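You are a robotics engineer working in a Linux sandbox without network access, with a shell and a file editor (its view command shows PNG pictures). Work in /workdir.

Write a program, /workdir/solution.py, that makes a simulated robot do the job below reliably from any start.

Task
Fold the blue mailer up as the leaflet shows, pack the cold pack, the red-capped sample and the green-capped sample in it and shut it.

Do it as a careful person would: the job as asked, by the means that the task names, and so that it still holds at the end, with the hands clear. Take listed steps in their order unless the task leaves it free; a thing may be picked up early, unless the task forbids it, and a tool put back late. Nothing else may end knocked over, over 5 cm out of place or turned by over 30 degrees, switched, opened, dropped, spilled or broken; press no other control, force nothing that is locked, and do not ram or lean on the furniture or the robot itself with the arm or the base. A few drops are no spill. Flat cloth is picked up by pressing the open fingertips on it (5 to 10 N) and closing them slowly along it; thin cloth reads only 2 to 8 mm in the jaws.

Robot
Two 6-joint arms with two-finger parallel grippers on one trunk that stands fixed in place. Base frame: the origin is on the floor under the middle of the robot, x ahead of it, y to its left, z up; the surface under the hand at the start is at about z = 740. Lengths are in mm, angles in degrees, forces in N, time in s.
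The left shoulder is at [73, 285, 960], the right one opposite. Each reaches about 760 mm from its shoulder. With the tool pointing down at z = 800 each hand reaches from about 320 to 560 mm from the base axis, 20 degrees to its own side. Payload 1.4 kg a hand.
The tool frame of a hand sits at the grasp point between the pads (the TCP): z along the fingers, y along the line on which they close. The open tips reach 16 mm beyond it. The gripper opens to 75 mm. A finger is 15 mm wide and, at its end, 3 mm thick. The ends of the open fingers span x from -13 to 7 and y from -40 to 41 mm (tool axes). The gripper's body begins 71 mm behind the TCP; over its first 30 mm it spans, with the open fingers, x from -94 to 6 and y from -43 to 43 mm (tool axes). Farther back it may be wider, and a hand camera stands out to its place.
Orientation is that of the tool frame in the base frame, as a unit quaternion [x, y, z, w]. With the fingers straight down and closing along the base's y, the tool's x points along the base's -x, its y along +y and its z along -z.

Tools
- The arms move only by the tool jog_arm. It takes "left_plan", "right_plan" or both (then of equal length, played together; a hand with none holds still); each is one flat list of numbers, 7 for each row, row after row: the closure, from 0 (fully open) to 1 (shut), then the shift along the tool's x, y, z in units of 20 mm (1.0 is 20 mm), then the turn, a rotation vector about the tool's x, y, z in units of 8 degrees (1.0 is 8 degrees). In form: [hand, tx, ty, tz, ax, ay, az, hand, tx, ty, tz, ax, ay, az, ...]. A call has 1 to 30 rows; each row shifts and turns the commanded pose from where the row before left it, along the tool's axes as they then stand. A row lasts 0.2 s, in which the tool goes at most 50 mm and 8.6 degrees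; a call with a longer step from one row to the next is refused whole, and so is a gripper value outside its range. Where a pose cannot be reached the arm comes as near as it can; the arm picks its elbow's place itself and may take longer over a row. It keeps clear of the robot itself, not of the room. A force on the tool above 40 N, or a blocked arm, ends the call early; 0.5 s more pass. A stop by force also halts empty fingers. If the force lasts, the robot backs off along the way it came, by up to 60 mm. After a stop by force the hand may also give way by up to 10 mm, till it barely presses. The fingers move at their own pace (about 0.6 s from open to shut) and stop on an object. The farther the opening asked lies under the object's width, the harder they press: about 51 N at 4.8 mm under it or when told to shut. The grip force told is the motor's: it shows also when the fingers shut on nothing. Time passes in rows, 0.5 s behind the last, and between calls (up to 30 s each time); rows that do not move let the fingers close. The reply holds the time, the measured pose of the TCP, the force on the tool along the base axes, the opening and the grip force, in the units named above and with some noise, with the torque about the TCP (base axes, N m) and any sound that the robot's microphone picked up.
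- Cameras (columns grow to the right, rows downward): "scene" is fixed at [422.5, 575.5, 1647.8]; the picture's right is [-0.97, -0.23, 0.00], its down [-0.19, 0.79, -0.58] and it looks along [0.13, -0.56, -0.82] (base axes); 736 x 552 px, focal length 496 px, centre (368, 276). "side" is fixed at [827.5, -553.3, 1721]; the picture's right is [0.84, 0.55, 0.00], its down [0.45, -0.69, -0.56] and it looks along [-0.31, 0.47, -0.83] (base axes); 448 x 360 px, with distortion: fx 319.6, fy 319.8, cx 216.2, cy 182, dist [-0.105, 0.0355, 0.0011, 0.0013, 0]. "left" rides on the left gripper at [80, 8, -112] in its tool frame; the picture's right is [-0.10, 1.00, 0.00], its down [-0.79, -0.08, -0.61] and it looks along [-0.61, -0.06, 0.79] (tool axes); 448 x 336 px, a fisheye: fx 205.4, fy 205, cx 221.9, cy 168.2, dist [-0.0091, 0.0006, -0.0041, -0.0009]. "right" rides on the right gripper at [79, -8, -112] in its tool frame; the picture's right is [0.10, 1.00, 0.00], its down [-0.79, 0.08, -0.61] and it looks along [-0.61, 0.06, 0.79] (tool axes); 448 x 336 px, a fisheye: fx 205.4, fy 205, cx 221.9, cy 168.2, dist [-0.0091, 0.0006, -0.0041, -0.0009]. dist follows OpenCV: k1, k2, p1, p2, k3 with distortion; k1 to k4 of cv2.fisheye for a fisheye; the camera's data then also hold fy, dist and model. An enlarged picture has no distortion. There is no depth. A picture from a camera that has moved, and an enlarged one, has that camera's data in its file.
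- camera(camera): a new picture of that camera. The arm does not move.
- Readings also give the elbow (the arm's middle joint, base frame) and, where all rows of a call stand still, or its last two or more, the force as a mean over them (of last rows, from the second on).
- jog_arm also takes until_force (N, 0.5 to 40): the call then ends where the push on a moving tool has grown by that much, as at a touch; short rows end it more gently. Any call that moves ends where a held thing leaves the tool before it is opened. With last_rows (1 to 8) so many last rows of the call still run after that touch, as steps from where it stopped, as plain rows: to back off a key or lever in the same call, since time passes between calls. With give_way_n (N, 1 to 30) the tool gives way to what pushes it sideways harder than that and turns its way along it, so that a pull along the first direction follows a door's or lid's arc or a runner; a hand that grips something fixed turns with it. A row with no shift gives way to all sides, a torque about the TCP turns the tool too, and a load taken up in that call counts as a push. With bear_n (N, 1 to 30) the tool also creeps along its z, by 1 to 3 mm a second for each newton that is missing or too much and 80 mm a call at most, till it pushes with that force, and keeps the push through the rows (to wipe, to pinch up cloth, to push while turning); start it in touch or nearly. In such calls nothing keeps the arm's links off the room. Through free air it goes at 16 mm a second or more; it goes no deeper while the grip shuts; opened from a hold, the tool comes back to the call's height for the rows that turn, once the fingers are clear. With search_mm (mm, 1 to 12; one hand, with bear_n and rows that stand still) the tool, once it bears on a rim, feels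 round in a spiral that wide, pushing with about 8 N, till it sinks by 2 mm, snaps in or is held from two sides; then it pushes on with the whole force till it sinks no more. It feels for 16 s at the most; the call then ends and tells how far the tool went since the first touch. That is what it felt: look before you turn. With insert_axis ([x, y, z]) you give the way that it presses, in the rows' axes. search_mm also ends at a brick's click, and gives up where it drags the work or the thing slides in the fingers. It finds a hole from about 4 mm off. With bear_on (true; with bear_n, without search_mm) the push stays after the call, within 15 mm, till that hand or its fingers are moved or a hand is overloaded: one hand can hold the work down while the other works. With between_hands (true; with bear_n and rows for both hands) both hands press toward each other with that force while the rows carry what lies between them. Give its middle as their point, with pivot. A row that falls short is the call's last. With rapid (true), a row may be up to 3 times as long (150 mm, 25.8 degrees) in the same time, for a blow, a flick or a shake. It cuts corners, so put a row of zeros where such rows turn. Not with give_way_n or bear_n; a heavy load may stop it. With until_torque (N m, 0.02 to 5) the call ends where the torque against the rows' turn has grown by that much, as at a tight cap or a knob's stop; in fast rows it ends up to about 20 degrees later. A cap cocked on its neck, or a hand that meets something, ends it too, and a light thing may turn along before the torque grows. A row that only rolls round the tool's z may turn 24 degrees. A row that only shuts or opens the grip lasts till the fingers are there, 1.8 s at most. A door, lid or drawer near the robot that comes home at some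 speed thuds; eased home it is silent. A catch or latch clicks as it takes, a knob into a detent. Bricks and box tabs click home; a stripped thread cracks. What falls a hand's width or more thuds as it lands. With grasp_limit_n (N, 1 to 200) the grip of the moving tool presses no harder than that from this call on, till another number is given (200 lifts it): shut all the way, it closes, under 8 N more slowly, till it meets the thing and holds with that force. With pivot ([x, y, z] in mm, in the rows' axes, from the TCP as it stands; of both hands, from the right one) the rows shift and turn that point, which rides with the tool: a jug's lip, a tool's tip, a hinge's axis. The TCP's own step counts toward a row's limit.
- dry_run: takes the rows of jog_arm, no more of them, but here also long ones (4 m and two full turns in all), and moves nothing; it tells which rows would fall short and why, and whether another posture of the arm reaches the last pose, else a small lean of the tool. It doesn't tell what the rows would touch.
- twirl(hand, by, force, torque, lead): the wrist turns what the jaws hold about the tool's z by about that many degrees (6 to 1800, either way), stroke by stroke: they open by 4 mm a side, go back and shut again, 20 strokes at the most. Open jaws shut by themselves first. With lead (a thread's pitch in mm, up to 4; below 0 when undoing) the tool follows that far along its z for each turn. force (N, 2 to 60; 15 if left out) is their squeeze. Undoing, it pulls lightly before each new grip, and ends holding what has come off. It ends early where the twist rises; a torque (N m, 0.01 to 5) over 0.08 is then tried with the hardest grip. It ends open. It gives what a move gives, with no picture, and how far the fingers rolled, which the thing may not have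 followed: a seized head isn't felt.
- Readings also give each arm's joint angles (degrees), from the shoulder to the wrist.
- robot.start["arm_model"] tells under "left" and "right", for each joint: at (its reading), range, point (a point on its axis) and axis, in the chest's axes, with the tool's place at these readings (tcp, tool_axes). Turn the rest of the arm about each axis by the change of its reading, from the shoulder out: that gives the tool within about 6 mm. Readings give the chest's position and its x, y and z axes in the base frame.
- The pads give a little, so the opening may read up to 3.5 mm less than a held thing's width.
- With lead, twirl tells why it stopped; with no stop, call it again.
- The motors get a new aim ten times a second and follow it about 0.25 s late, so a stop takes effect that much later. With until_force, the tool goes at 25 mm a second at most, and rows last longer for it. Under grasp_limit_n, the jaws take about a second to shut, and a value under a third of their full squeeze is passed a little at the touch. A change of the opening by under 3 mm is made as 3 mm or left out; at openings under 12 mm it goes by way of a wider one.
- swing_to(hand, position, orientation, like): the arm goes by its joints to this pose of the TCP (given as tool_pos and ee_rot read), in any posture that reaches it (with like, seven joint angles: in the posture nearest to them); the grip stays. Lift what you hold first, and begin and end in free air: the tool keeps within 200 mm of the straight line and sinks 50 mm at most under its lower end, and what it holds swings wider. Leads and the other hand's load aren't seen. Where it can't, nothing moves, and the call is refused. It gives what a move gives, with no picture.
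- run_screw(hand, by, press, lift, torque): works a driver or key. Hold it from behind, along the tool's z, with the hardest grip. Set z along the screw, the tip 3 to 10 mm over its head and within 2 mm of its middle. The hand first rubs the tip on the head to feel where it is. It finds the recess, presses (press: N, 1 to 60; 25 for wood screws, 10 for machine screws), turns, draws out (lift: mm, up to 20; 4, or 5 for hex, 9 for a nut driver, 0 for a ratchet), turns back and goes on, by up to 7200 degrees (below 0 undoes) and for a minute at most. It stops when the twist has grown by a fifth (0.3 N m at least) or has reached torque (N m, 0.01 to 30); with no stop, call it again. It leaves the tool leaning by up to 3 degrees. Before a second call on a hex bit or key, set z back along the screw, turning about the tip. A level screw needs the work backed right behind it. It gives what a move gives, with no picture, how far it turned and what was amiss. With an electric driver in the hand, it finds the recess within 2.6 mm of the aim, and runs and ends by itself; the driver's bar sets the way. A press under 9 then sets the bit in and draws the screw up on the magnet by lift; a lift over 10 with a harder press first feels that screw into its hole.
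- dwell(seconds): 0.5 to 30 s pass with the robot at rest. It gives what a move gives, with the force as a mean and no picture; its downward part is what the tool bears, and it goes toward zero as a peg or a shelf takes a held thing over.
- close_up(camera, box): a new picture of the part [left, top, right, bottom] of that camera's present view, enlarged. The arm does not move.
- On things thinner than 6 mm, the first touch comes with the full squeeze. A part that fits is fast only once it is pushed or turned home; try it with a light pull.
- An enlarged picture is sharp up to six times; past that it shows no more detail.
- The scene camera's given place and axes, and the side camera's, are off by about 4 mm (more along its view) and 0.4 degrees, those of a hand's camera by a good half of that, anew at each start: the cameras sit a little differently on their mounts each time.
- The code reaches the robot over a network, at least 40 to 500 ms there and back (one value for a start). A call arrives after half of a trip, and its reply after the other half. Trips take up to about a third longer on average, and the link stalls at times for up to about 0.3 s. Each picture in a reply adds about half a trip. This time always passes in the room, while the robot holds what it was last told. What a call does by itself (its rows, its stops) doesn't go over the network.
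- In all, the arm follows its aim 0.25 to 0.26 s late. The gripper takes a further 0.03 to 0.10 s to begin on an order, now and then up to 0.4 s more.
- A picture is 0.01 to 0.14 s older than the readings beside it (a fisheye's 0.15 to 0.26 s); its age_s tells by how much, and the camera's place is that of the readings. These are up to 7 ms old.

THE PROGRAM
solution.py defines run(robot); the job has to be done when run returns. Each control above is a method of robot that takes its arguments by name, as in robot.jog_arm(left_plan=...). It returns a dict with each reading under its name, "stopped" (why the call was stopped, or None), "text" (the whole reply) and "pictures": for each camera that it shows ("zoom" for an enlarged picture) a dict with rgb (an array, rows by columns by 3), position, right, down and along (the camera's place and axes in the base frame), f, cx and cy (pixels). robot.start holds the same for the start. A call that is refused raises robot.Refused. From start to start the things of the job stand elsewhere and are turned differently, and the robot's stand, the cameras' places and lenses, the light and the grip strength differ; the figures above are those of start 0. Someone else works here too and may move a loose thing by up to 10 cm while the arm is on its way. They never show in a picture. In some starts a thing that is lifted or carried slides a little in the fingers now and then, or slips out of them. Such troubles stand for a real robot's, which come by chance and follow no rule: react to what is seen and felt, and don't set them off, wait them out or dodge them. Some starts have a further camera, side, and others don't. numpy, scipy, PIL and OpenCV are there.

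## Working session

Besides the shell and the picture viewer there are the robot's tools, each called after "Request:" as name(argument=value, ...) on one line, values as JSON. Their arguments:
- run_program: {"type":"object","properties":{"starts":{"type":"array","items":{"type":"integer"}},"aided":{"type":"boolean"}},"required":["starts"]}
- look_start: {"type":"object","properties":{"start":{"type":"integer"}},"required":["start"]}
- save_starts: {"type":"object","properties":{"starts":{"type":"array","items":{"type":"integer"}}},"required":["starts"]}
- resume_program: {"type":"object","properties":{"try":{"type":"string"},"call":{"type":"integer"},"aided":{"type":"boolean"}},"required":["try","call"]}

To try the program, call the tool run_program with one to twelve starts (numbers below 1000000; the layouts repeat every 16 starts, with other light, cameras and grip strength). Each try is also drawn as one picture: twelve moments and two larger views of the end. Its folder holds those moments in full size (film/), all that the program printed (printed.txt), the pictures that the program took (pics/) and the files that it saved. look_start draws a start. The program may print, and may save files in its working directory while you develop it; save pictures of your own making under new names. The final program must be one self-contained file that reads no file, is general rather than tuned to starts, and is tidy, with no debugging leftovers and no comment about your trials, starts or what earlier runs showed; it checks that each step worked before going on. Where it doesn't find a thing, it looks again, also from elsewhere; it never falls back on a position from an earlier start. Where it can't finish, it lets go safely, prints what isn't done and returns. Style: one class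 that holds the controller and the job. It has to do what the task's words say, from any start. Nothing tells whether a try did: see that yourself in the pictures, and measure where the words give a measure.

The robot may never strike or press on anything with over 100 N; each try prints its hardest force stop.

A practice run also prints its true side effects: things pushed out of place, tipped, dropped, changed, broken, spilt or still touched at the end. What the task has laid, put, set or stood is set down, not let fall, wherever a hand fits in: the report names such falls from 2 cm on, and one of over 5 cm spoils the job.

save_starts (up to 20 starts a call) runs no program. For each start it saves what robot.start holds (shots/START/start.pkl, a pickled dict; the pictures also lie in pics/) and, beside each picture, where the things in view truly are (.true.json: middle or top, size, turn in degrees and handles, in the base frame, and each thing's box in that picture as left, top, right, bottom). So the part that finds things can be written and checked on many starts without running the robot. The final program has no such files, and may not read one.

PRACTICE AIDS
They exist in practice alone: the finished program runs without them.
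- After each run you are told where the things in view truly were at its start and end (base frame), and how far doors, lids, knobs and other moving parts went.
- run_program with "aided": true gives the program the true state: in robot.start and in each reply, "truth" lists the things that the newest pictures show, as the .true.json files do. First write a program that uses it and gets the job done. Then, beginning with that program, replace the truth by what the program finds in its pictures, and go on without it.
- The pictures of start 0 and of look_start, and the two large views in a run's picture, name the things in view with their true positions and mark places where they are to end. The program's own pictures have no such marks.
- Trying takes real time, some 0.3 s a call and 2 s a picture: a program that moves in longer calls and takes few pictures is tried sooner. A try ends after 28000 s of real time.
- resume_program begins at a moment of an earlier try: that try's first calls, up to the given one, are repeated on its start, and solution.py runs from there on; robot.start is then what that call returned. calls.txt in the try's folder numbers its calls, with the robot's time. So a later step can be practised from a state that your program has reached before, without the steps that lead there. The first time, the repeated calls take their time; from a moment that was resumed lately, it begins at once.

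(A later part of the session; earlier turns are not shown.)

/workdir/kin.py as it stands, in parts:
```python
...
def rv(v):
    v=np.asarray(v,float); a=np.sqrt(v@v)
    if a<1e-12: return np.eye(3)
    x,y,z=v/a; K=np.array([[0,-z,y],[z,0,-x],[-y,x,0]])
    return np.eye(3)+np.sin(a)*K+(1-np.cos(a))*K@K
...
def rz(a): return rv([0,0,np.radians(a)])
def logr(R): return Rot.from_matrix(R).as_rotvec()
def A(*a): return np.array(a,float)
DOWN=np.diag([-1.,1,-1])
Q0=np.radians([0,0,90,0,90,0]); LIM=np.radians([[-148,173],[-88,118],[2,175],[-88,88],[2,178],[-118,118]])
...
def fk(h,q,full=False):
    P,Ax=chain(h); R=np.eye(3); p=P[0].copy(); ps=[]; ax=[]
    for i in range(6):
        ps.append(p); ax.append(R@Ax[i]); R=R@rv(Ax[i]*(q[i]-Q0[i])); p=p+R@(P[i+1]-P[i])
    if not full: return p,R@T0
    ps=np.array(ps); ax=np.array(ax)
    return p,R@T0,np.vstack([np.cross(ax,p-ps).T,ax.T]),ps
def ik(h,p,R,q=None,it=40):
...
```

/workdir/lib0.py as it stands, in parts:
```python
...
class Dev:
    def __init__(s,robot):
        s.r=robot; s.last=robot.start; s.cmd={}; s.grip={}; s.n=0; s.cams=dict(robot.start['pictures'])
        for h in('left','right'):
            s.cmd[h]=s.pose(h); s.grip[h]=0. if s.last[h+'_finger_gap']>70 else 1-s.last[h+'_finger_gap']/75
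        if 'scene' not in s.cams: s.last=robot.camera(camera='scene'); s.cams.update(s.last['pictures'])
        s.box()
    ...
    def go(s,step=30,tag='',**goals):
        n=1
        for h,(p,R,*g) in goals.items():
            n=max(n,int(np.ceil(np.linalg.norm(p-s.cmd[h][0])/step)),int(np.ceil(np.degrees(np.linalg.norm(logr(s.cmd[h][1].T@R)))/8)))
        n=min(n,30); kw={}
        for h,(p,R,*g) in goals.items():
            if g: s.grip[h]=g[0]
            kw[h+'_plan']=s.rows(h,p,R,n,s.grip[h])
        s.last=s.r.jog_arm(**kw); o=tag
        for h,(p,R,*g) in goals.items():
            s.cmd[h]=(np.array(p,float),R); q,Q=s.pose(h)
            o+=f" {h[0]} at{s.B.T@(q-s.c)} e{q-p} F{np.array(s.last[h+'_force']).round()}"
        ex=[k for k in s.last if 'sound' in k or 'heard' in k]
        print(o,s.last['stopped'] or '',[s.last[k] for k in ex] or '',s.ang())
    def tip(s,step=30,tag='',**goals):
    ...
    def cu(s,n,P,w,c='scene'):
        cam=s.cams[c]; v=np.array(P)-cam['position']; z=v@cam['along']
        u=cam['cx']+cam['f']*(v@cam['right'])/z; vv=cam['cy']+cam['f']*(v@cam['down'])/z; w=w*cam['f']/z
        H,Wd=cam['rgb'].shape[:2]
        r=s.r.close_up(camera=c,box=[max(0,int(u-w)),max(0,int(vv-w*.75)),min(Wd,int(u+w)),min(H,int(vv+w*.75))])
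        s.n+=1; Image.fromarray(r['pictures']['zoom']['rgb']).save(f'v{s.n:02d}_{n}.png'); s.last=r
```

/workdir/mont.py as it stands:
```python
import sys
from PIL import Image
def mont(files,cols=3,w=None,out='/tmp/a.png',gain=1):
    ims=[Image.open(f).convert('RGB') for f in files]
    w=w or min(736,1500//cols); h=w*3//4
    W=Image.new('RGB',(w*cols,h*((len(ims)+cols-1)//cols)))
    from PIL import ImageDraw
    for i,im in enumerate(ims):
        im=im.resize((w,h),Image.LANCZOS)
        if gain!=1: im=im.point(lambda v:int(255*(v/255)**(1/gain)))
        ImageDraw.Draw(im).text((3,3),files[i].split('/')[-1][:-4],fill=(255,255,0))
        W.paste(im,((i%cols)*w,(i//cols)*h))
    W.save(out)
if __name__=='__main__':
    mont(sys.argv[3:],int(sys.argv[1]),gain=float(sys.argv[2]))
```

```bash
cd /workdir; cat > vis0.py <<'E'
from kin import *
import cv2
from scipy.ndimage import map_coordinates
def project(cam,P,pos=None,Rc=None):
    pos=cam['position'] if pos is None else pos
    Rc=np.array([cam['right'],cam['down'],cam['along']]).T if Rc is None else Rc
    v=(P-pos)@Rc
    if cam.get('model')=='fisheye':
        r=np.hypot(v[...,0],v[...,1])+1e-9; t=np.arctan2(r,v[...,2]); k=cam['dist']; t2=t*t
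        s=t*(1+t2*(k[0]+t2*(k[1]+t2*(k[2]+t2*k[3]))))/r; x,y=v[...,0]*s,v[...,1]*s
    else:
        z=np.maximum(v[...,2],1); x,y=v[...,0]/z,v[...,1]/z
        if cam.get('model')=='radial':
            k=cam['dist']; r=x*x+y*y; s=1+r*(k[0]+r*(k[1]+r*k[4]))
            x,y=x*s+2*k[2]*x*y+k[3]*(r+2*x*x),y*s+k[2]*(r+2*y*y)+2*k[3]*x*y
    return np.stack([cam['cx']+cam['f']*x-.5,cam['cy']+cam.get('fy',cam['f'])*y-.5],-1)
HALF=[(-134.4,11),(-134.4,95.6),None,(-132.8,96),(-130.4,127.6),(-116,152.4),(-69,152.4),None,(-62.8,155),(-62.8,172),None,(-59.2,173),(-56,250),(-44,250),None,(-21,250),(21,250),None,(44,250),(56,250),(59.2,173),None,(62.8,172),(62.8,155),None,(69,152.4),(116,152.4),(130.4,127.6),(131.5,112),None,(142,105.6),(151,119.6),(167,135.6),(189.6,152.4),(226.8,152.4),(248.8,88),None,(257,83.6),(300,83.6),None,(322.4,61),(322.4,0)]
def outline(step=5):
    P=[];N=[]
    for a,b in zip(HALF,HALF[1:]):
        if a is None or b is None: continue
        a=A(*a);b=A(*b);L=np.linalg.norm(b-a);t=(b-a)/L;n=max(1,int(L/step))
        for u in (np.arange(n)+.5)/n:
            for s in(1,-1):
                P.append([*( (a+(b-a)*u)*[1,s]),0]);N.append([-t[1],t[0]*s,0])
    return np.array(P),np.array(N)
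OP,ON=outline()
def fit_flat(cam,c,B,widths=(30,30,22,14,8,4,3,3),dbg=None):
    "camera pose in the box frame"
    im=cv2.GaussianBlur(cam['rgb'].astype('f4'),(0,0),.6); lr=np.log(im+6)
    blue=lr[...,2]-lr[...,0]; red=im[...,0]
    Rc=np.array([cam['right'],cam['down'],cam['along']]).T; u,_,v=np.linalg.svd(Rc); Rc=B.T@u@v; pos=B.T@(cam['position']-c)
    p0,R0=pos.copy(),Rc.copy()
    for w in widths:
        P=OP.copy(); P[:,2]=np.where(((pos-P)*ON).sum(1)>0,0,3)
        uv=project(cam,P,pos,Rc); T=np.cross(ON,[0,0,1]); t=project(cam,P+T,pos,Rc)-uv; n=t[:,::-1]*[1,-1]; n/=np.linalg.norm(n,axis=1)[:,None]
        n*=np.sign(((project(cam,P+ON,pos,Rc)-uv)*n).sum(1))[:,None]
        s=np.arange(-w-6,w+6.1,.5); S=uv[:,None]+s[None,:,None]*n[:,None]
        smp=lambda I:cv2.remap(I,S[...,0].astype('f4'),S[...,1].astype('f4'),cv2.INTER_LINEAR)
        b=smp(blue); r=smp(red); k=np.arange(12,len(s)-12)
        good=(b[:,k-10]>.3)&(b[:,k+6]<.1)&(r[:,k+6]>2*r[:,k-10])
        g=(r[:,k+1]-r[:,k-1])*good/(r[:,k+6]+10)*(1-.3*np.abs(s[k])/w); i=g.argmax(1); ok=g.max(1)>.08
        j=k[i]; a=np.arange(len(j)); win=j[:,None]+np.arange(-4,5); d=np.maximum(r[a[:,None],win+1]-r[a[:,None],win-1],0)+1e-6
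        off=(d*s[win]).sum(1)/d.sum(1)
        tgt=uv+off[:,None]*n
        for it in range(4):
            uv=project(cam,P,pos,Rc); e=((tgt-uv)*n).sum(1)
            J=np.stack([((project(cam,P,pos+dd[:3],rv(dd[3:]/200)@Rc)-uv)*n).sum(1)/.01 for dd in np.eye(6)*.01],1)
            wt=ok/(1+(e/(w/5))**2)**2; H=J.T@(J*wt[:,None]); d=np.linalg.solve(H+np.eye(6)*w*.02,J.T@(wt*e))
            pos=pos+d[:3]; Rc=rv(d[3:]/200)@Rc
    if dbg:
        o=cv2.resize(cam['rgb'][...,::-1],None,fx=2,fy=2)
        for p,k in zip(project(cam,P,pos,Rc),wt): cv2.circle(o,tuple(int(x) for x in p*2+1),1,(0,255,0) if k>.3 else (0,0,255),-1)
        cv2.imwrite(dbg,o)
    return pos,Rc,p0,R0,H,(wt>.3).sum(),np.sqrt((wt*e*e).sum()/wt.sum())
E
cat > id3.py <<'E'
import pickle,sys
from vis0 import *
out={}
for run in sys.argv[1:]:
  st,log=pickle.load(open(f'runs/{run}/log.pkl','rb'))
  m=[t for t in st['truth'] if t['name']=='blue mailer'][0]; c=A(*m['centre'][:2],740);B=rz(m['yaw']+90)
  for i,e in enumerate(log):
    if 'pic' not in e: continue
    pos,Rc,p0,R0,H,n,rms=fit_flat(e['pic'],c,B,dbg=f'/tmp/d{run[-1]}_{i:03d}.png')
    h=e['h'];r=e['r'];p=np.array(r[h+'_tool_pos']);R=Rot.from_quat(r[h+'_ee_rot']).as_matrix()
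    D=B@Rc@R0.T@B.T; pt=c+B@pos+D@(p-e['pic']['position'])
    e['fit']=(c+B@pos,B@Rc,H,n,rms,B)
    if i%4==0: print(h,i,n,round(rms,2),'dp',pt-p,'dR',np.degrees(logr(D)),'sd',np.sqrt(np.diag(np.linalg.inv(H+1e-6*np.eye(6)))).max().round(1))
  pickle.dump((st,log),open(f'/tmp/{run}.pkl','wb'))
E
python3 id3.py 005_start6 005_start0; python3 mont.py 3 1 /tmp/d6_000.png /tmp/d6_008.png /tmp/d6_016.png /tmp/d0_060.png /tmp/d0_068.png /tmp/d0_076.png
```

```text
left 0 154 0.17 dp [-2.8  2.2  7.2] dR [ 0.9  0.2 -0.3] sd 0.8
left 4 154 0.2 dp [-7.1  3.7 -0.7] dR [ 1.5  0.8 -0.4] sd 0.8
left 8 162 0.14 dp [-3.1  0.4  2. ] dR [ 1.6  0.2 -0.2] sd 1.6
left 12 208 0.16 dp [-1.3  9.6  4.7] dR [ 1.6 -0.  -0.1] sd 0.9
left 16 184 0.15 dp [-4.5  6.4  4.7] dR [ 1.   1.1 -0.4] sd 0.7
left 20 168 0.19 dp [-6.4 -1.1  3.1] dR [ 0.9  0.8 -0.7] sd 1.0
left 24 124 0.11 dp [0.2 0.1 6.5] dR [ 1.   0.3 -0.2] sd 1.7
left 28 151 0.19 dp [-4.9  3.1  0.4] dR [ 1.4  0.6 -0.1] sd 1.4
left 32 190 0.18 dp [-6.4  5.7  0.9] dR [ 1.5  0.5 -0.2] sd 1.1
left 36 240 0.17 dp [-7.1  5.2  2.6] dR [ 1.1  0.9 -0.4] sd 0.7
left 40 226 0.16 dp [-2.1 12.6  2. ] dR [ 1.9 -0.1 -0.2] sd 1.1
left 44 183 0.17 dp [-8.6  5.1 -0.4] dR [ 1.1  0.7 -0.5] sd 1.1
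left 48 128 0.19 dp [-3.8  6.5  5.5] dR [ 1.4  0.5 -0.1] sd 1.4
left 52 136 0.17 dp [-8.7  1.3  1.4] dR [ 1.2  1.1 -0.4] sd 0.9
right 56 112 0.16 dp [-0.5  4.2  0.2] dR [-1.4 -3.6  3.2] sd 1.5
right 60 161 0.17 dp [-3.8  5.9  4.8] dR [-2.7 -3.2  0.5] sd 0.6
right 64 188 0.16 dp [-1.9  2.   4.9] dR [-2.2 -3.7 -0.5] sd 1.1
right 68 170 0.17 dp [-3.9  3.2  1.2] dR [-3.7 -3.6  1.1] sd 0.9
right 72 212 0.15 dp [-3.8  8.8  5.7] dR [-1.3 -3.8  1.6] sd 0.9
right 76 124 0.16 dp [-1.8  6.3  0.1] dR [-1.9 -3.6  2.9] sd 2.2
right 80 156 0.16 dp [-0.9  5.8  4.9] dR [-1.7 -3.7  1.5] sd 1.1
right 84 167 0.18 dp [1.7 5.8 8.1] dR [-1.9 -3.8  1.6] sd 0.8
right 88 185 0.16 dp [-1.1  3.8  4.1] dR [-1.6 -4.1  0.6] sd 0.7
right 92 185 0.18 dp [2.6 2.6 1.2] dR [-2.  -3.8  2.1] sd 0.7
right 96 162 0.17 dp [-1.7  3.   6.4] dR [-2.1 -3.5  0.5] sd 0.7
right 100 142 0.19 dp [-2.   5.7  8.1] dR [-1.9 -3.6  1. ] sd 1.1
right 104 205 0.19 dp [-0.   5.9  9.6] dR [-1.2 -3.8  0.9] sd 0.8
right 108 174 0.2 dp [-5.6  6.9  7.9] dR [-2.4 -3.6  0.6] sd 1.6
left 0 161 0.16 dp [-0.2  2.2 -3.3] dR [-1.5  1.6  4.9] sd 1.1
left 4 165 0.12 dp [-2.2  2.3 -4.5] dR [ 0.3 -1.   6.1] sd 0.9
left 8 165 0.16 dp [ 2.3  2.4 -4. ] dR [-0.5  0.   4.9] sd 1.0
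left 12 244 0.16 dp [-3.1  0.4 -2. ] dR [-1.1  0.4  5.3] sd 0.7
left 16 167 0.13 dp [-2.8  4.4 -2. ] dR [ 0.5 -0.5  6.2] sd 1.0
left 20 181 0.16 dp [-3.6  4.1 -3.7] dR [2.4 2.5 5.1] sd 0.7
left 24 203 0.2 dp [ 0.8  0.6 -3.7] dR [-0.1  1.9  4.7] sd 0.7
left 28 136 0.14 dp [ 6.2  2.7 -3.1] dR [-0.2 -3.   4.8] sd 1.2
left 32 153 0.16 dp [ 4.6  1.6 -2.4] dR [-0.2 -1.2  5.7] sd 1.1
left 36 240 0.15 dp [-3.9  5.2 -4.8] dR [-0.6  1.8  5.6] sd 0.7
left 40 147 0.18 dp [ 3.7  1.4 -1.5] dR [0.3 0.3 5.5] sd 1.2
left 44 209 0.16 dp [-4.5  4.  -1.7] dR [0.6 2.5 5.5] sd 0.5
left 48 131 0.17 dp [ 4.7  3.7 -0.9] dR [-2.6  0.   4.7] sd 1.4
left 52 214 0.14 dp [-2.3  3.1 -3.9] dR [0.4 0.5 6. ] sd 0.6
right 56 186 0.18 dp [ -0.7 -10.1  -3.1] dR [-3.5  3.   0.7] sd 1.5
right 60 188 0.16 dp [ 0.3 -3.1 -0.2] dR [-2.1  2.3  0.6] sd 0.5
right 64 138 0.18 dp [-3.2  0.3 -3.8] dR [-1.8  4.1  1.5] sd 0.8
right 68 177 0.15 dp [ 5.9 -9.7  5.1] dR [-3.2  1.9  0.7] sd 1.0
right 72 185 0.16 dp [-2.9 -0.7 -4.3] dR [-2.1  3.3  0.8] sd 1.1
right 76 211 0.14 dp [ 5.5 -5.5  6.9] dR [-1.7  2.5  1. ] sd 0.8
right 80 220 0.18 dp [ 2.  -3.2  0.5] dR [-2.3  3.7  1.4] sd 0.6
right 84 119 0.17 dp [ 2.  -6.7  1.7] dR [-2.4  2.9  0.8] sd 1.3
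right 88 230 0.17 dp [-1.  -5.  -1.1] dR [-3.   3.3  1.3] sd 0.8
right 92 140 0.2 dp [-8.5 -7.1 -1.7] dR [-2.7  3.5  1. ] sd 1.1
right 96 203 0.14 dp [-1.8 -2.3 -3.1] dR [-2.2  3.5  1. ] sd 0.7
right 100 153 0.11 dp [-1.8 -5.1 -2.7] dR [-2.2  3.3  1.2] sd 1.1
right 104 126 0.16 dp [ 1.3 -0.8  3.6] dR [-1.6  2.8  1. ] sd 1.4
right 108 219 0.15 dp [-1.1 -6.2  2.5] dR [-2.3  2.4  1. ] sd 0.9
```

View /tmp/a.png

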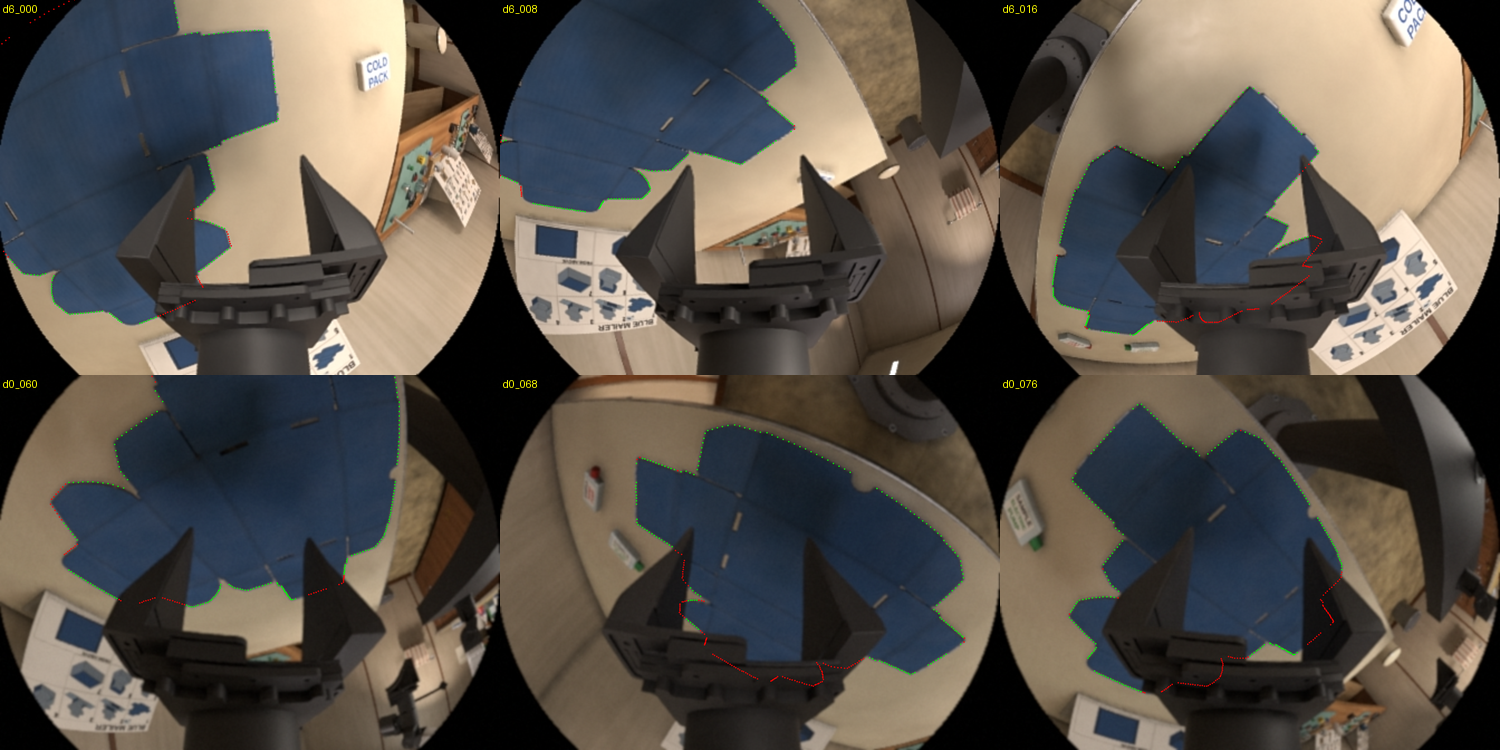

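```bash
cd /workdir; cat > id4.py <<'E'
import pickle,sys
from vis0 import *
from scipy.optimize import least_squares
np.set_printoptions(precision=2)
def grav(h,q):
    p,R,J,ps=fk(h,q,True); ax=J[3:].T
    com=[ps[0],(ps[1]+ps[2])/2,(ps[2]+ps[3])/2,(ps[3]+ps[4])/2,(ps[4]+ps[5])/2,p+R@A(-40,0,-90)]; m=[0,1.4,1.0,.45,.4,.7]
    return np.array([sum(np.cross(com[k]-ps[j],[0,0,-9.81e-3*m[k]])@ax[j] for k in range(j,6)) for j in range(6)])
for run in sys.argv[1:]:
  st,log=pickle.load(open(f'/tmp/{run}.pkl','rb'))
  for h in('left','right'):
    D=[]
    for e in log:
        if 'fit' not in e or e['h']!=h: continue
        r=e['r'];p=np.array(r[h+'_tool_pos']);R=Rot.from_quat(r[h+'_ee_rot']).as_matrix()
        q=np.radians(np.delete(r[h+'_joint angles'],2)); qc=ik(h,*e['cmd'],q)[0]; q=ik(h,p,R,q)[0]
        c=e['pic']; Rc=np.array([c['right'],c['down'],c['along']]).T
        pos,Rt,H,n,rms,B=e['fit']
        D.append((q,qc,R.T@(c['position']-p),R.T@Rc,pos,Rt,grav(h,q)))
    mp=np.mean([d[2] for d in D],0); mR=Rot.from_matrix([d[3] for d in D]).mean().as_matrix()
    def res(x,mode):
        o=[]
        for q,qc,_,_,pos,Rt,g in D:
            dq=x[:6].copy()
            if 'g' in mode: dq+=x[18:24]*g
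            if 'b' in mode: dq+=x[24:30]*np.clip(np.degrees(q-qc)/.3,-1,1)
            if 's' in mode: dq+=x[30:36]*np.sin(q-Q0)+x[36:42]*(np.cos(q-Q0)-1)
            p,R=fk(h,q+np.radians(dq)); Rb=rv(np.radians(x[15:18])); p=Rb@(p-A(400,0,740))+A(400,0,740)+x[12:15]; R=Rb@R
            Rt_=Rt@(rv(np.radians(x[9:12]))@mR).T; pt=pos-Rt_@(mp+x[6:9])
            o+=[*(pt-p),*(np.degrees(logr(Rt_@R.T))*3)]
        return np.r_[o,x[:6]/30,x[6:9]/4,x[9:12]/.5,x[12:15]/4,x[15:18]/1,x[18:]/5]
    for mode in('','g','b','gb','gbs'):
        s=least_squares(res,np.zeros(42),args=(mode,)); r=s.fun[:len(D)*6].reshape(-1,6); x=s.x
        print(run,h,mode.ljust(3),r.std(0)/[1,1,1,3,3,3])
        if mode=='gb':print('     off',x[:6],'mount',x[6:12],'base',x[12:18],'\n     g',x[18:24],'b',x[24:30])
print(mp,mR,D[0][-1])
E
python3 id4.py 005_start6 005_start0
```

```text
005_start6 left     [0.44 0.66 0.52 0.09 0.23 0.16]
005_start6 left g   [0.41 0.64 0.5  0.08 0.16 0.14]
005_start6 left b   [0.35 0.47 0.39 0.09 0.15 0.14]
005_start6 left gb  [0.32 0.43 0.36 0.08 0.12 0.12]
     off [-0.63  0.34  0.62  1.02  0.32 -0.14] mount [ 5.03  2.28 -6.29  0.15 -0.05 -0.07] base [ 6.   -3.19  2.72  0.24 -1.18 -0.85] 
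     g [-0.    0.03 -0.04  0.46  0.24  2.2 ] b [0.16 0.07 0.03 0.08 0.04 0.07]
005_start6 left gbs [0.25 0.37 0.31 0.09 0.09 0.12]
005_start6 right     [0.82 0.88 0.47 0.16 0.14 0.15]
005_start6 right g   [0.79 0.83 0.41 0.16 0.09 0.16]
005_start6 right b   [0.61 0.57 0.42 0.15 0.11 0.12]
005_start6 right gb  [0.52 0.49 0.29 0.14 0.08 0.12]
     off [ 1.64 -0.64 -0.34 -1.71  3.27 -1.27] mount [ 1.81 -0.89 -4.95  0.1  -0.2   0.03] base [-1.8   0.75 -0.4  -0.06 -0.33 -0.86] 
     g [0.   0.06 0.06 0.32 0.42 1.64] b [ 0.18  0.05 -0.01  0.06  0.07  0.08]
005_start6 right gbs [0.47 0.45 0.27 0.13 0.07 0.1 ]
005_start0 left     [0.73 1.02 0.57 0.2  0.16 0.26]
005_start0 left g   [0.68 0.93 0.45 0.2  0.12 0.26]
005_start0 left b   [0.58 0.72 0.51 0.17 0.16 0.16]
005_start0 left gb  [0.57 0.62 0.36 0.16 0.1  0.16]
     off [-0.59 -0.47  0.76  0.41  0.38  5.86] mount [ 0.98 -0.52  1.97  0.21 -0.09  0.02] base [ 1.58  0.53 -0.11  0.3  -0.94 -0.72] 
     g [-0.    0.06 -0.14  0.72  0.43  0.15] b [0.17 0.05 0.04 0.1  0.07 0.15]
005_start0 left gbs [0.58 0.57 0.34 0.15 0.1  0.14]
005_start0 right     [1.59 1.63 1.21 0.34 0.39 0.3 ]
005_start0 right g   [1.22 1.44 1.14 0.26 0.35 0.3 ]
005_start0 right b   [1.43 1.09 1.17 0.28 0.34 0.19]
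005_start0 right gb  [1.18 0.91 1.11 0.24 0.31 0.22]
     off [-0.59  0.03 -0.75  5.29  1.19 -0.63] mount [ 0.94 -1.75 -1.41  0.14 -0.14  0.07] base [10.41  6.3  -2.69 -0.14 -1.22  1.17] 
     g [-0.    0.13 -0.24  1.03  1.05  2.8 ] b [0.26 0.06 0.08 0.14 0.17 0.12]
005_start0 right gbs [0.9  0.8  0.75 0.23 0.25 0.21]
[  79.29   -7.93 -110.82] [[ 0.1  -0.79 -0.61]
 [ 1.    0.08  0.06]
 [ 0.   -0.61  0.79]] [ 0.    7.23  4.35  0.42 -0.16 -0.  ]
```

```bash
cd /workdir
cat kin.py > solution.py; sed -n '/^SH=/,$p' lib0.py >> solution.py;  cat >> solution.py <<'E'
import pickle,time,os
from PIL import Image
def run(robot):
    print(os.getcwd(),os.path.exists('/workdir/kin.py'))
    d=Dev(robot); cam=d.cams['scene']; P=A(420,330,900); log=[]
    v=P-cam['position']; v/=np.linalg.norm(v)
    def frame(ax):
        best=None
        for s in(1,-1):
          for a in range(0,360,10):
            u=np.cross(v,[0,0,1]);u/=np.linalg.norm(u); z=rv(v*np.radians(a))@u
            R=np.array([s*v,np.cross(z,s*v),z]).T if ax==0 else np.array([np.cross(s*v,z),s*v,z]).T
            q,e=ik('left',P,R)
            m=min((q-LIM[:,0]).min(),(LIM[:,1]-q).min())
            if e<.1 and (best is None or m>best[0]): best=(m,R,q)
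        return best[1]
    d.go(right=(A(250,-420,950),DOWN))
    for ax in(0,1):
        R=frame(ax)
        d.last=robot.swing_to(hand='left',position=P.tolist(),orientation=Rot.from_matrix(R).as_quat().tolist()); d.cmd['left']=(P,R)
        for g in ((0,1) if ax==0 else (0,)):
            d.go(left=(P,R,g)); d.go(left=(P,R,g))
            d.cu(f'ax{ax}g{g}',P+R@A(-20,0,-60),150); log.append(d.last)
            d.cu(f'ax{ax}g{g}t',P+R@A(0,0,-10),70); log.append(d.last)
    P=A(330,330,860)
    d.last=robot.swing_to(hand='left',position=P.tolist(),orientation=[0,1,0,0]); d.cmd['left']=(P,DOWN)
    for g in(0,1):
        d.go(left=(P,DOWN,g)); d.go(left=(P,DOWN,g))
        r=robot.close_up(camera='left',box=[150,110,300,220]); log.append(r)
        Image.fromarray(r['pictures']['zoom']['rgb']).save(f'h{g}.png')
    pickle.dump(log,open('log.pkl','wb'))
E
sed -i 's/^        print(o,s.last/        if s.v: print(o,s.last/; s/s.r=robot;/s.r=robot; s.v=0;/' solution.py
```

```text
(no output)
```

Request:
run_program(starts=[6], aided=true)

```text
start 6: the program ran to its end; ended at 21 s after 22 calls; force stops 0; side effects: none; picture: runs/006_start6/film.png
truly, at the start (base frame, mm): blue mailer middle [399.0, 61.0, 741.0], turned -90.0 degrees; cold pack middle [406.0, 515.0, 748.0], turned 102.0 degrees; blue mailer inside top [403.0, 61.0, 743.0], turned -90.0 degrees; red-capped sample middle [334.0, -288.0, 748.0], turned -31.0 degrees; green-capped sample middle [502.0, -273.0, 748.0], turned -165.0 degrees; blue mailer left front ear middle [302.0, 184.0, 741.0], turned to -0.0 degrees (shut 90.0, open 0.0); blue mailer right front ear middle [302.0, -62.0, 741.0], turned to -0.0 degrees (shut 90.0, open 0.0); blue mailer front wall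 middle [301.0, 61.0, 741.0], turned to 0.0 degrees (shut 90.0, open 0.0); blue mailer left outer wall middle [399.0, 196.0, 741.0], turned to 0.0 degrees (shut 90.0, open 0.0); blue mailer left wall top middle [399.0, 236.0, 741.0], turned to 0.0 degrees (shut 90.0, open 0.0); blue mailer right outer wall middle [399.0, -74.0, 741.0], turned to 0.0 degrees (shut 90.0, open 0.0); blue mailer right wall top middle [399.0, -114.0, 741.0], turned to 0.0 degrees (shut 90.0, open 0.0); blue mailer left inner wall middle [399.0, 275.0, 741.0], turned to 0.0 degrees (shut 90.0, open 0.0); blue mailer right inner wall middle [399.0, -153.0, 741.0], turned to 0.0 degrees (shut 90.0, open 0.0); blue mailer left back ear middle [496.0, 184.0, 741.0], turned to 0.0 degrees (shut 90.0, open 0.0); blue mailer back wall middle [497.0, 61.0, 741.0], turned to -0.0 degrees (shut 90.0, open 0.0)
truly, at the end (base frame, mm): blue mailer middle [399.0, 61.0, 741.0], turned -90.0 degrees; cold pack middle [406.0, 515.0, 748.0], turned 102.0 degrees; blue mailer inside top [403.0, 61.0, 743.0], turned -90.0 degrees; red-capped sample middle [334.0, -288.0, 748.0], turned -31.0 degrees; green-capped sample middle [502.0, -273.0, 748.0], turned -165.0 degrees; blue mailer left inner wall middle [399.0, 275.0, 741.0], turned to 0.0 degrees (shut 90.0, open 0.0); blue mailer left wall top middle [399.0, 236.0, 741.0], turned to 0.0 degrees (shut 90.0, open 0.0); blue mailer left front ear middle [302.0, 184.0, 741.0], turned to -0.0 degrees (shut 90.0, open 0.0); blue mailer left outer wall middle [399.0, 196.0, 741.0], turned to 0.0 degrees (shut 90.0, open 0.0); blue mailer left back ear middle [496.0, 184.0, 741.0], turned to 0.0 degrees (shut 90.0, open 0.0); blue mailer front wall middle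 [301.0, 61.0, 741.0], turned to 0.0 degrees (shut 90.0, open 0.0); blue mailer left lid wing middle [593.0, 176.0, 741.0], turned to 0.0 degrees (shut 90.0, open 0.0); blue mailer back wall middle [497.0, 61.0, 741.0], turned to -0.0 degrees (shut 90.0, open 0.0); blue mailer right inner wall middle [399.0, -153.0, 741.0], turned to 0.0 degrees (shut 90.0, open 0.0); blue mailer lid middle [593.0, 61.0, 741.0], turned to -0.0 degrees (shut 90.0, open 0.0); blue mailer right wall top middle [399.0, -114.0, 741.0], turned to 0.0 degrees (shut 90.0, open 0.0)
truly, parts that move: blue mailer left front ear turns from 90 (shut) to 0 (open) degrees: -0 at the start, -0 to -0 on the way, -0 at the end; blue mailer right front ear turns from 90 (shut) to 0 (open) degrees: -0 at the start, -0 to -0 on the way, -0 at the end; blue mailer front wall turns from 90 (shut) to 0 (open) degrees: 0 at the start, 0 to 0 on the way, 0 at the end; blue mailer left outer wall turns from 90 (shut) to 0 (open) degrees: 0 at the start, 0 to 0 on the way, 0 at the end; blue mailer left wall top turns from 90 (shut) to 0 (open) degrees: 0 at the start, 0 to 0 on the way, 0 at the end; blue mailer right outer wall turns from 90 (shut) to 0 (open) degrees: 0 at the start, 0 to 0 on the way, 0 at the end; blue mailer right wall top turns from 90 (shut) to 0 (open) degrees: 0 at the start, 0 to 0 on the way, 0 at the end; blue mailer left inner wall turns from 90 (shut) to 0 (open) degrees: 0 at the start, 0 to 0 on the way, 0 at the end
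/workdir/runs/006_start6 True
```

```bash
cd /workdir; python3 mont.py 3 1.8 runs/006_start6/v*.png runs/006_start6/h?.png
```

```text
(no output)
```

View /tmp/a.png

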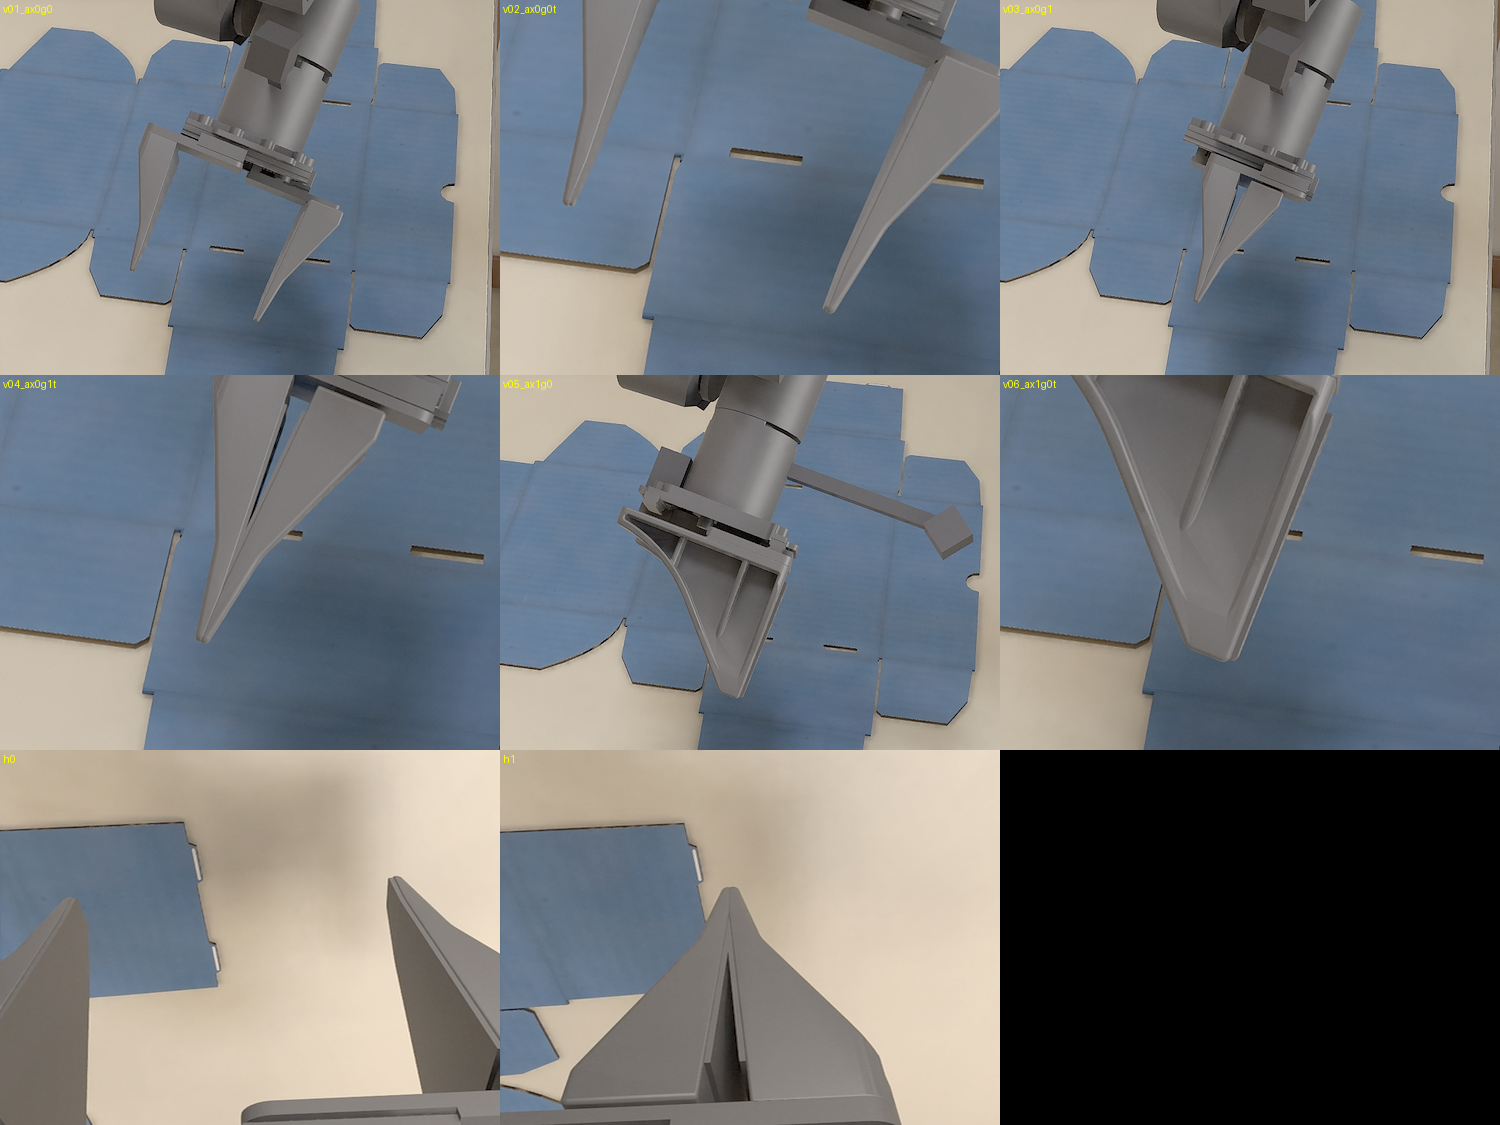

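```bash
cd /workdir; cat > fing.py <<'E'
import pickle
from vis0 import *
log=pickle.load(open('runs/006_start6/log.pkl','rb'))
outs=[]
for i,ax,fix in((0,1,0),(2,1,0),(4,0,38)):
    r=log[i];c=r['pictures']['zoom'];p=np.array(r['left_tool_pos']);R=Rot.from_quat(r['left_ee_rot']).as_matrix()
    S=3.;us=np.arange(-115,105,1/S) if ax==0 else np.arange(-70,70,1/S);zs=np.arange(-170,35,1/S)
    Z,U=np.meshgrid(zs,us,indexing='ij');P=np.zeros(Z.shape+(3,));P[...,2]=Z;P[...,ax]=U
    P[...,1-ax]=fix*np.sign((R.T@(c['position']-p))[1])
    uv=project(c,p+P@R.T).astype('f4');o=cv2.remap(c['rgb'],uv[...,0],uv[...,1],cv2.INTER_CUBIC)
    o=(255*(o/255.)**.55).astype('u1')
    for z in range(-160,40,20): cv2.line(o,(0,int((z-zs[0])*S)),(2000,int((z-zs[0])*S)),(255,0,0));cv2.putText(o,str(z),(0,int((z-zs[0])*S)),0,.4,(255,255,0))
    for u in range(-100,120,20): cv2.line(o,(int((u-us[0])*S),0),(int((u-us[0])*S),2000),(255,0,0));cv2.putText(o,str(u),(int((u-us[0])*S),12),0,.4,(255,255,0))
    outs.append(o)
cv2.imwrite('/tmp/a.png',np.hstack(outs)[...,::-1])
E
python3 fing.py
```

```text
Traceback (most recent call last):
  File "/workdir/fing.py", line 6, in <module>
    r=log[i];c=r['pictures']['zoom'];p=np.array(r['left_tool_pos']);R=Rot.from_quat(r['left_ee_rot']).as_matrix()
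                                                ~^^^^^^^^^^^^^^^^^
KeyError: 'left_tool_pos'
```

View /tmp/a.png

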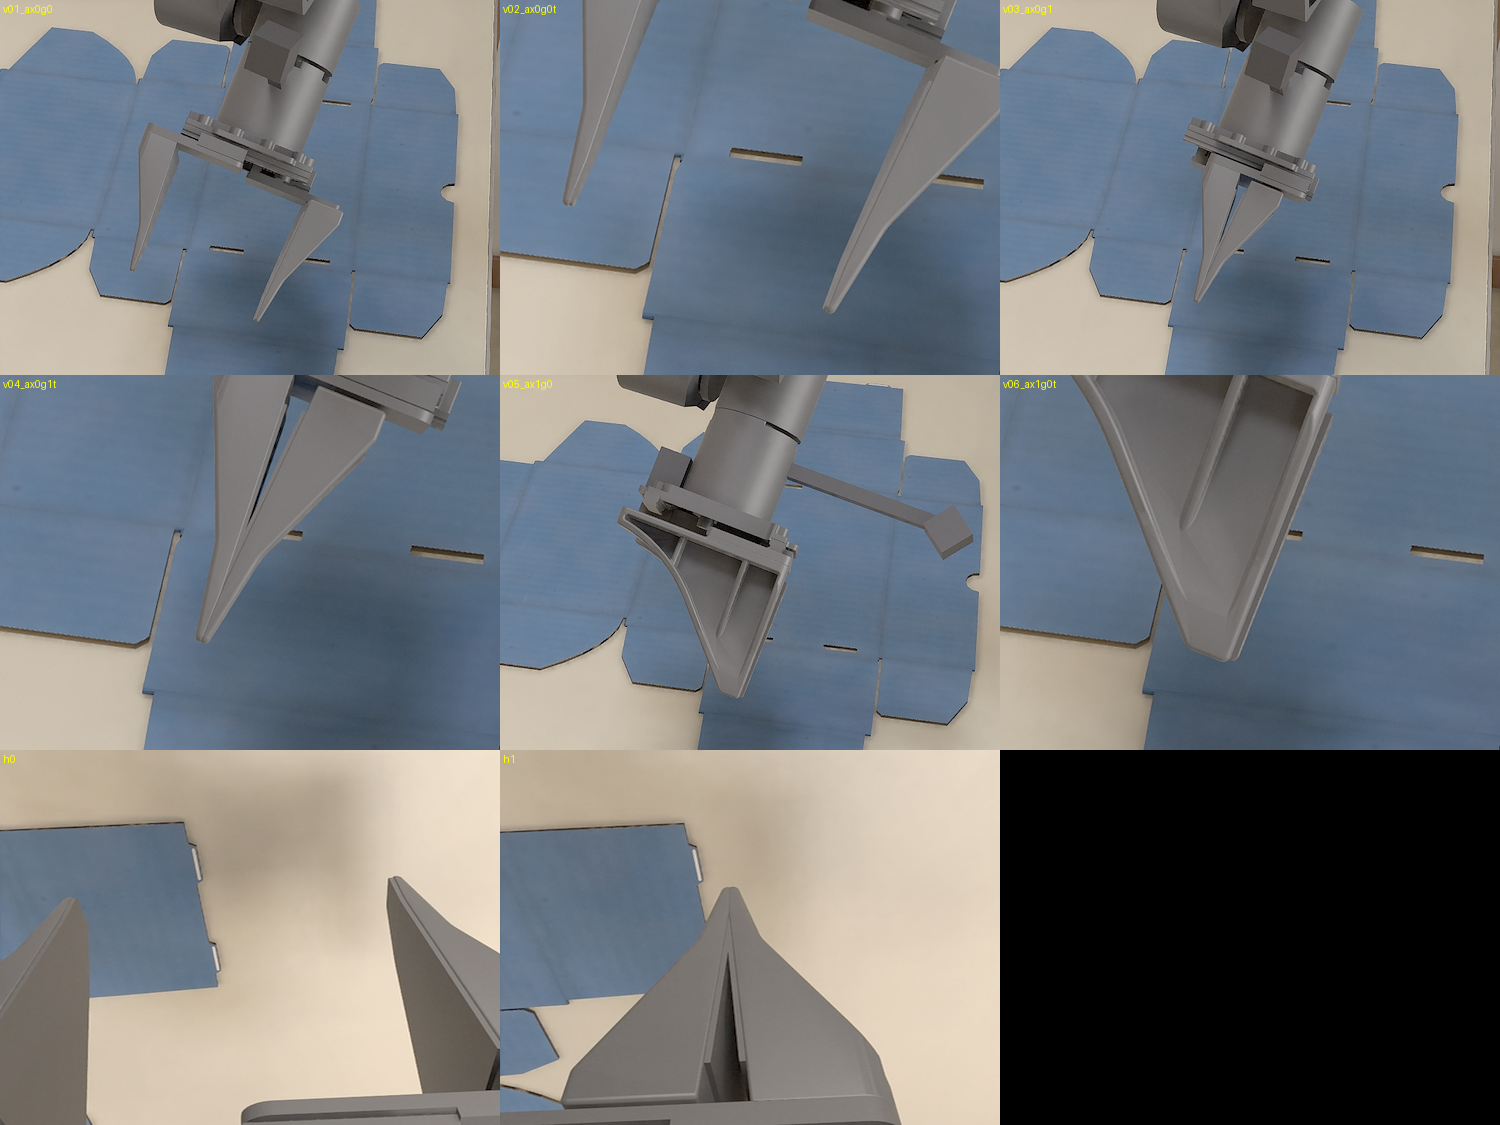

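```bash
cd /workdir; python3 - <<'E'
s=open('fing.py').read()
s=s.replace("outs=[]","""outs=[]
P0=A(420,330,900);v=P0-log[0]['pictures']['zoom']['position']; v/=np.linalg.norm(v)
def frame(ax):
        best=None
        for s in(1,-1):
          for a in range(0,360,10):
            u=np.cross(v,[0,0,1]);u/=np.linalg.norm(u); z=rv(v*np.radians(a))@u
            R=np.array([s*v,np.cross(z,s*v),z]).T if ax==0 else np.array([np.cross(s*v,z),s*v,z]).T
            q,e=ik('left',P0,R)
            m=min((q-LIM[:,0]).min(),(LIM[:,1]-q).min())
            if e<.1 and (best is None or m>best[0]): best=(m,R,q)
        return best[1]""")
s=s.replace("p=np.array(r['left_tool_pos']);R=Rot.from_quat(r['left_ee_rot']).as_matrix()","p=P0;R=frame(1-ax)")
open('fing.py','w').write(s)
E
python3 fing.py
```

```text
(no output)
```

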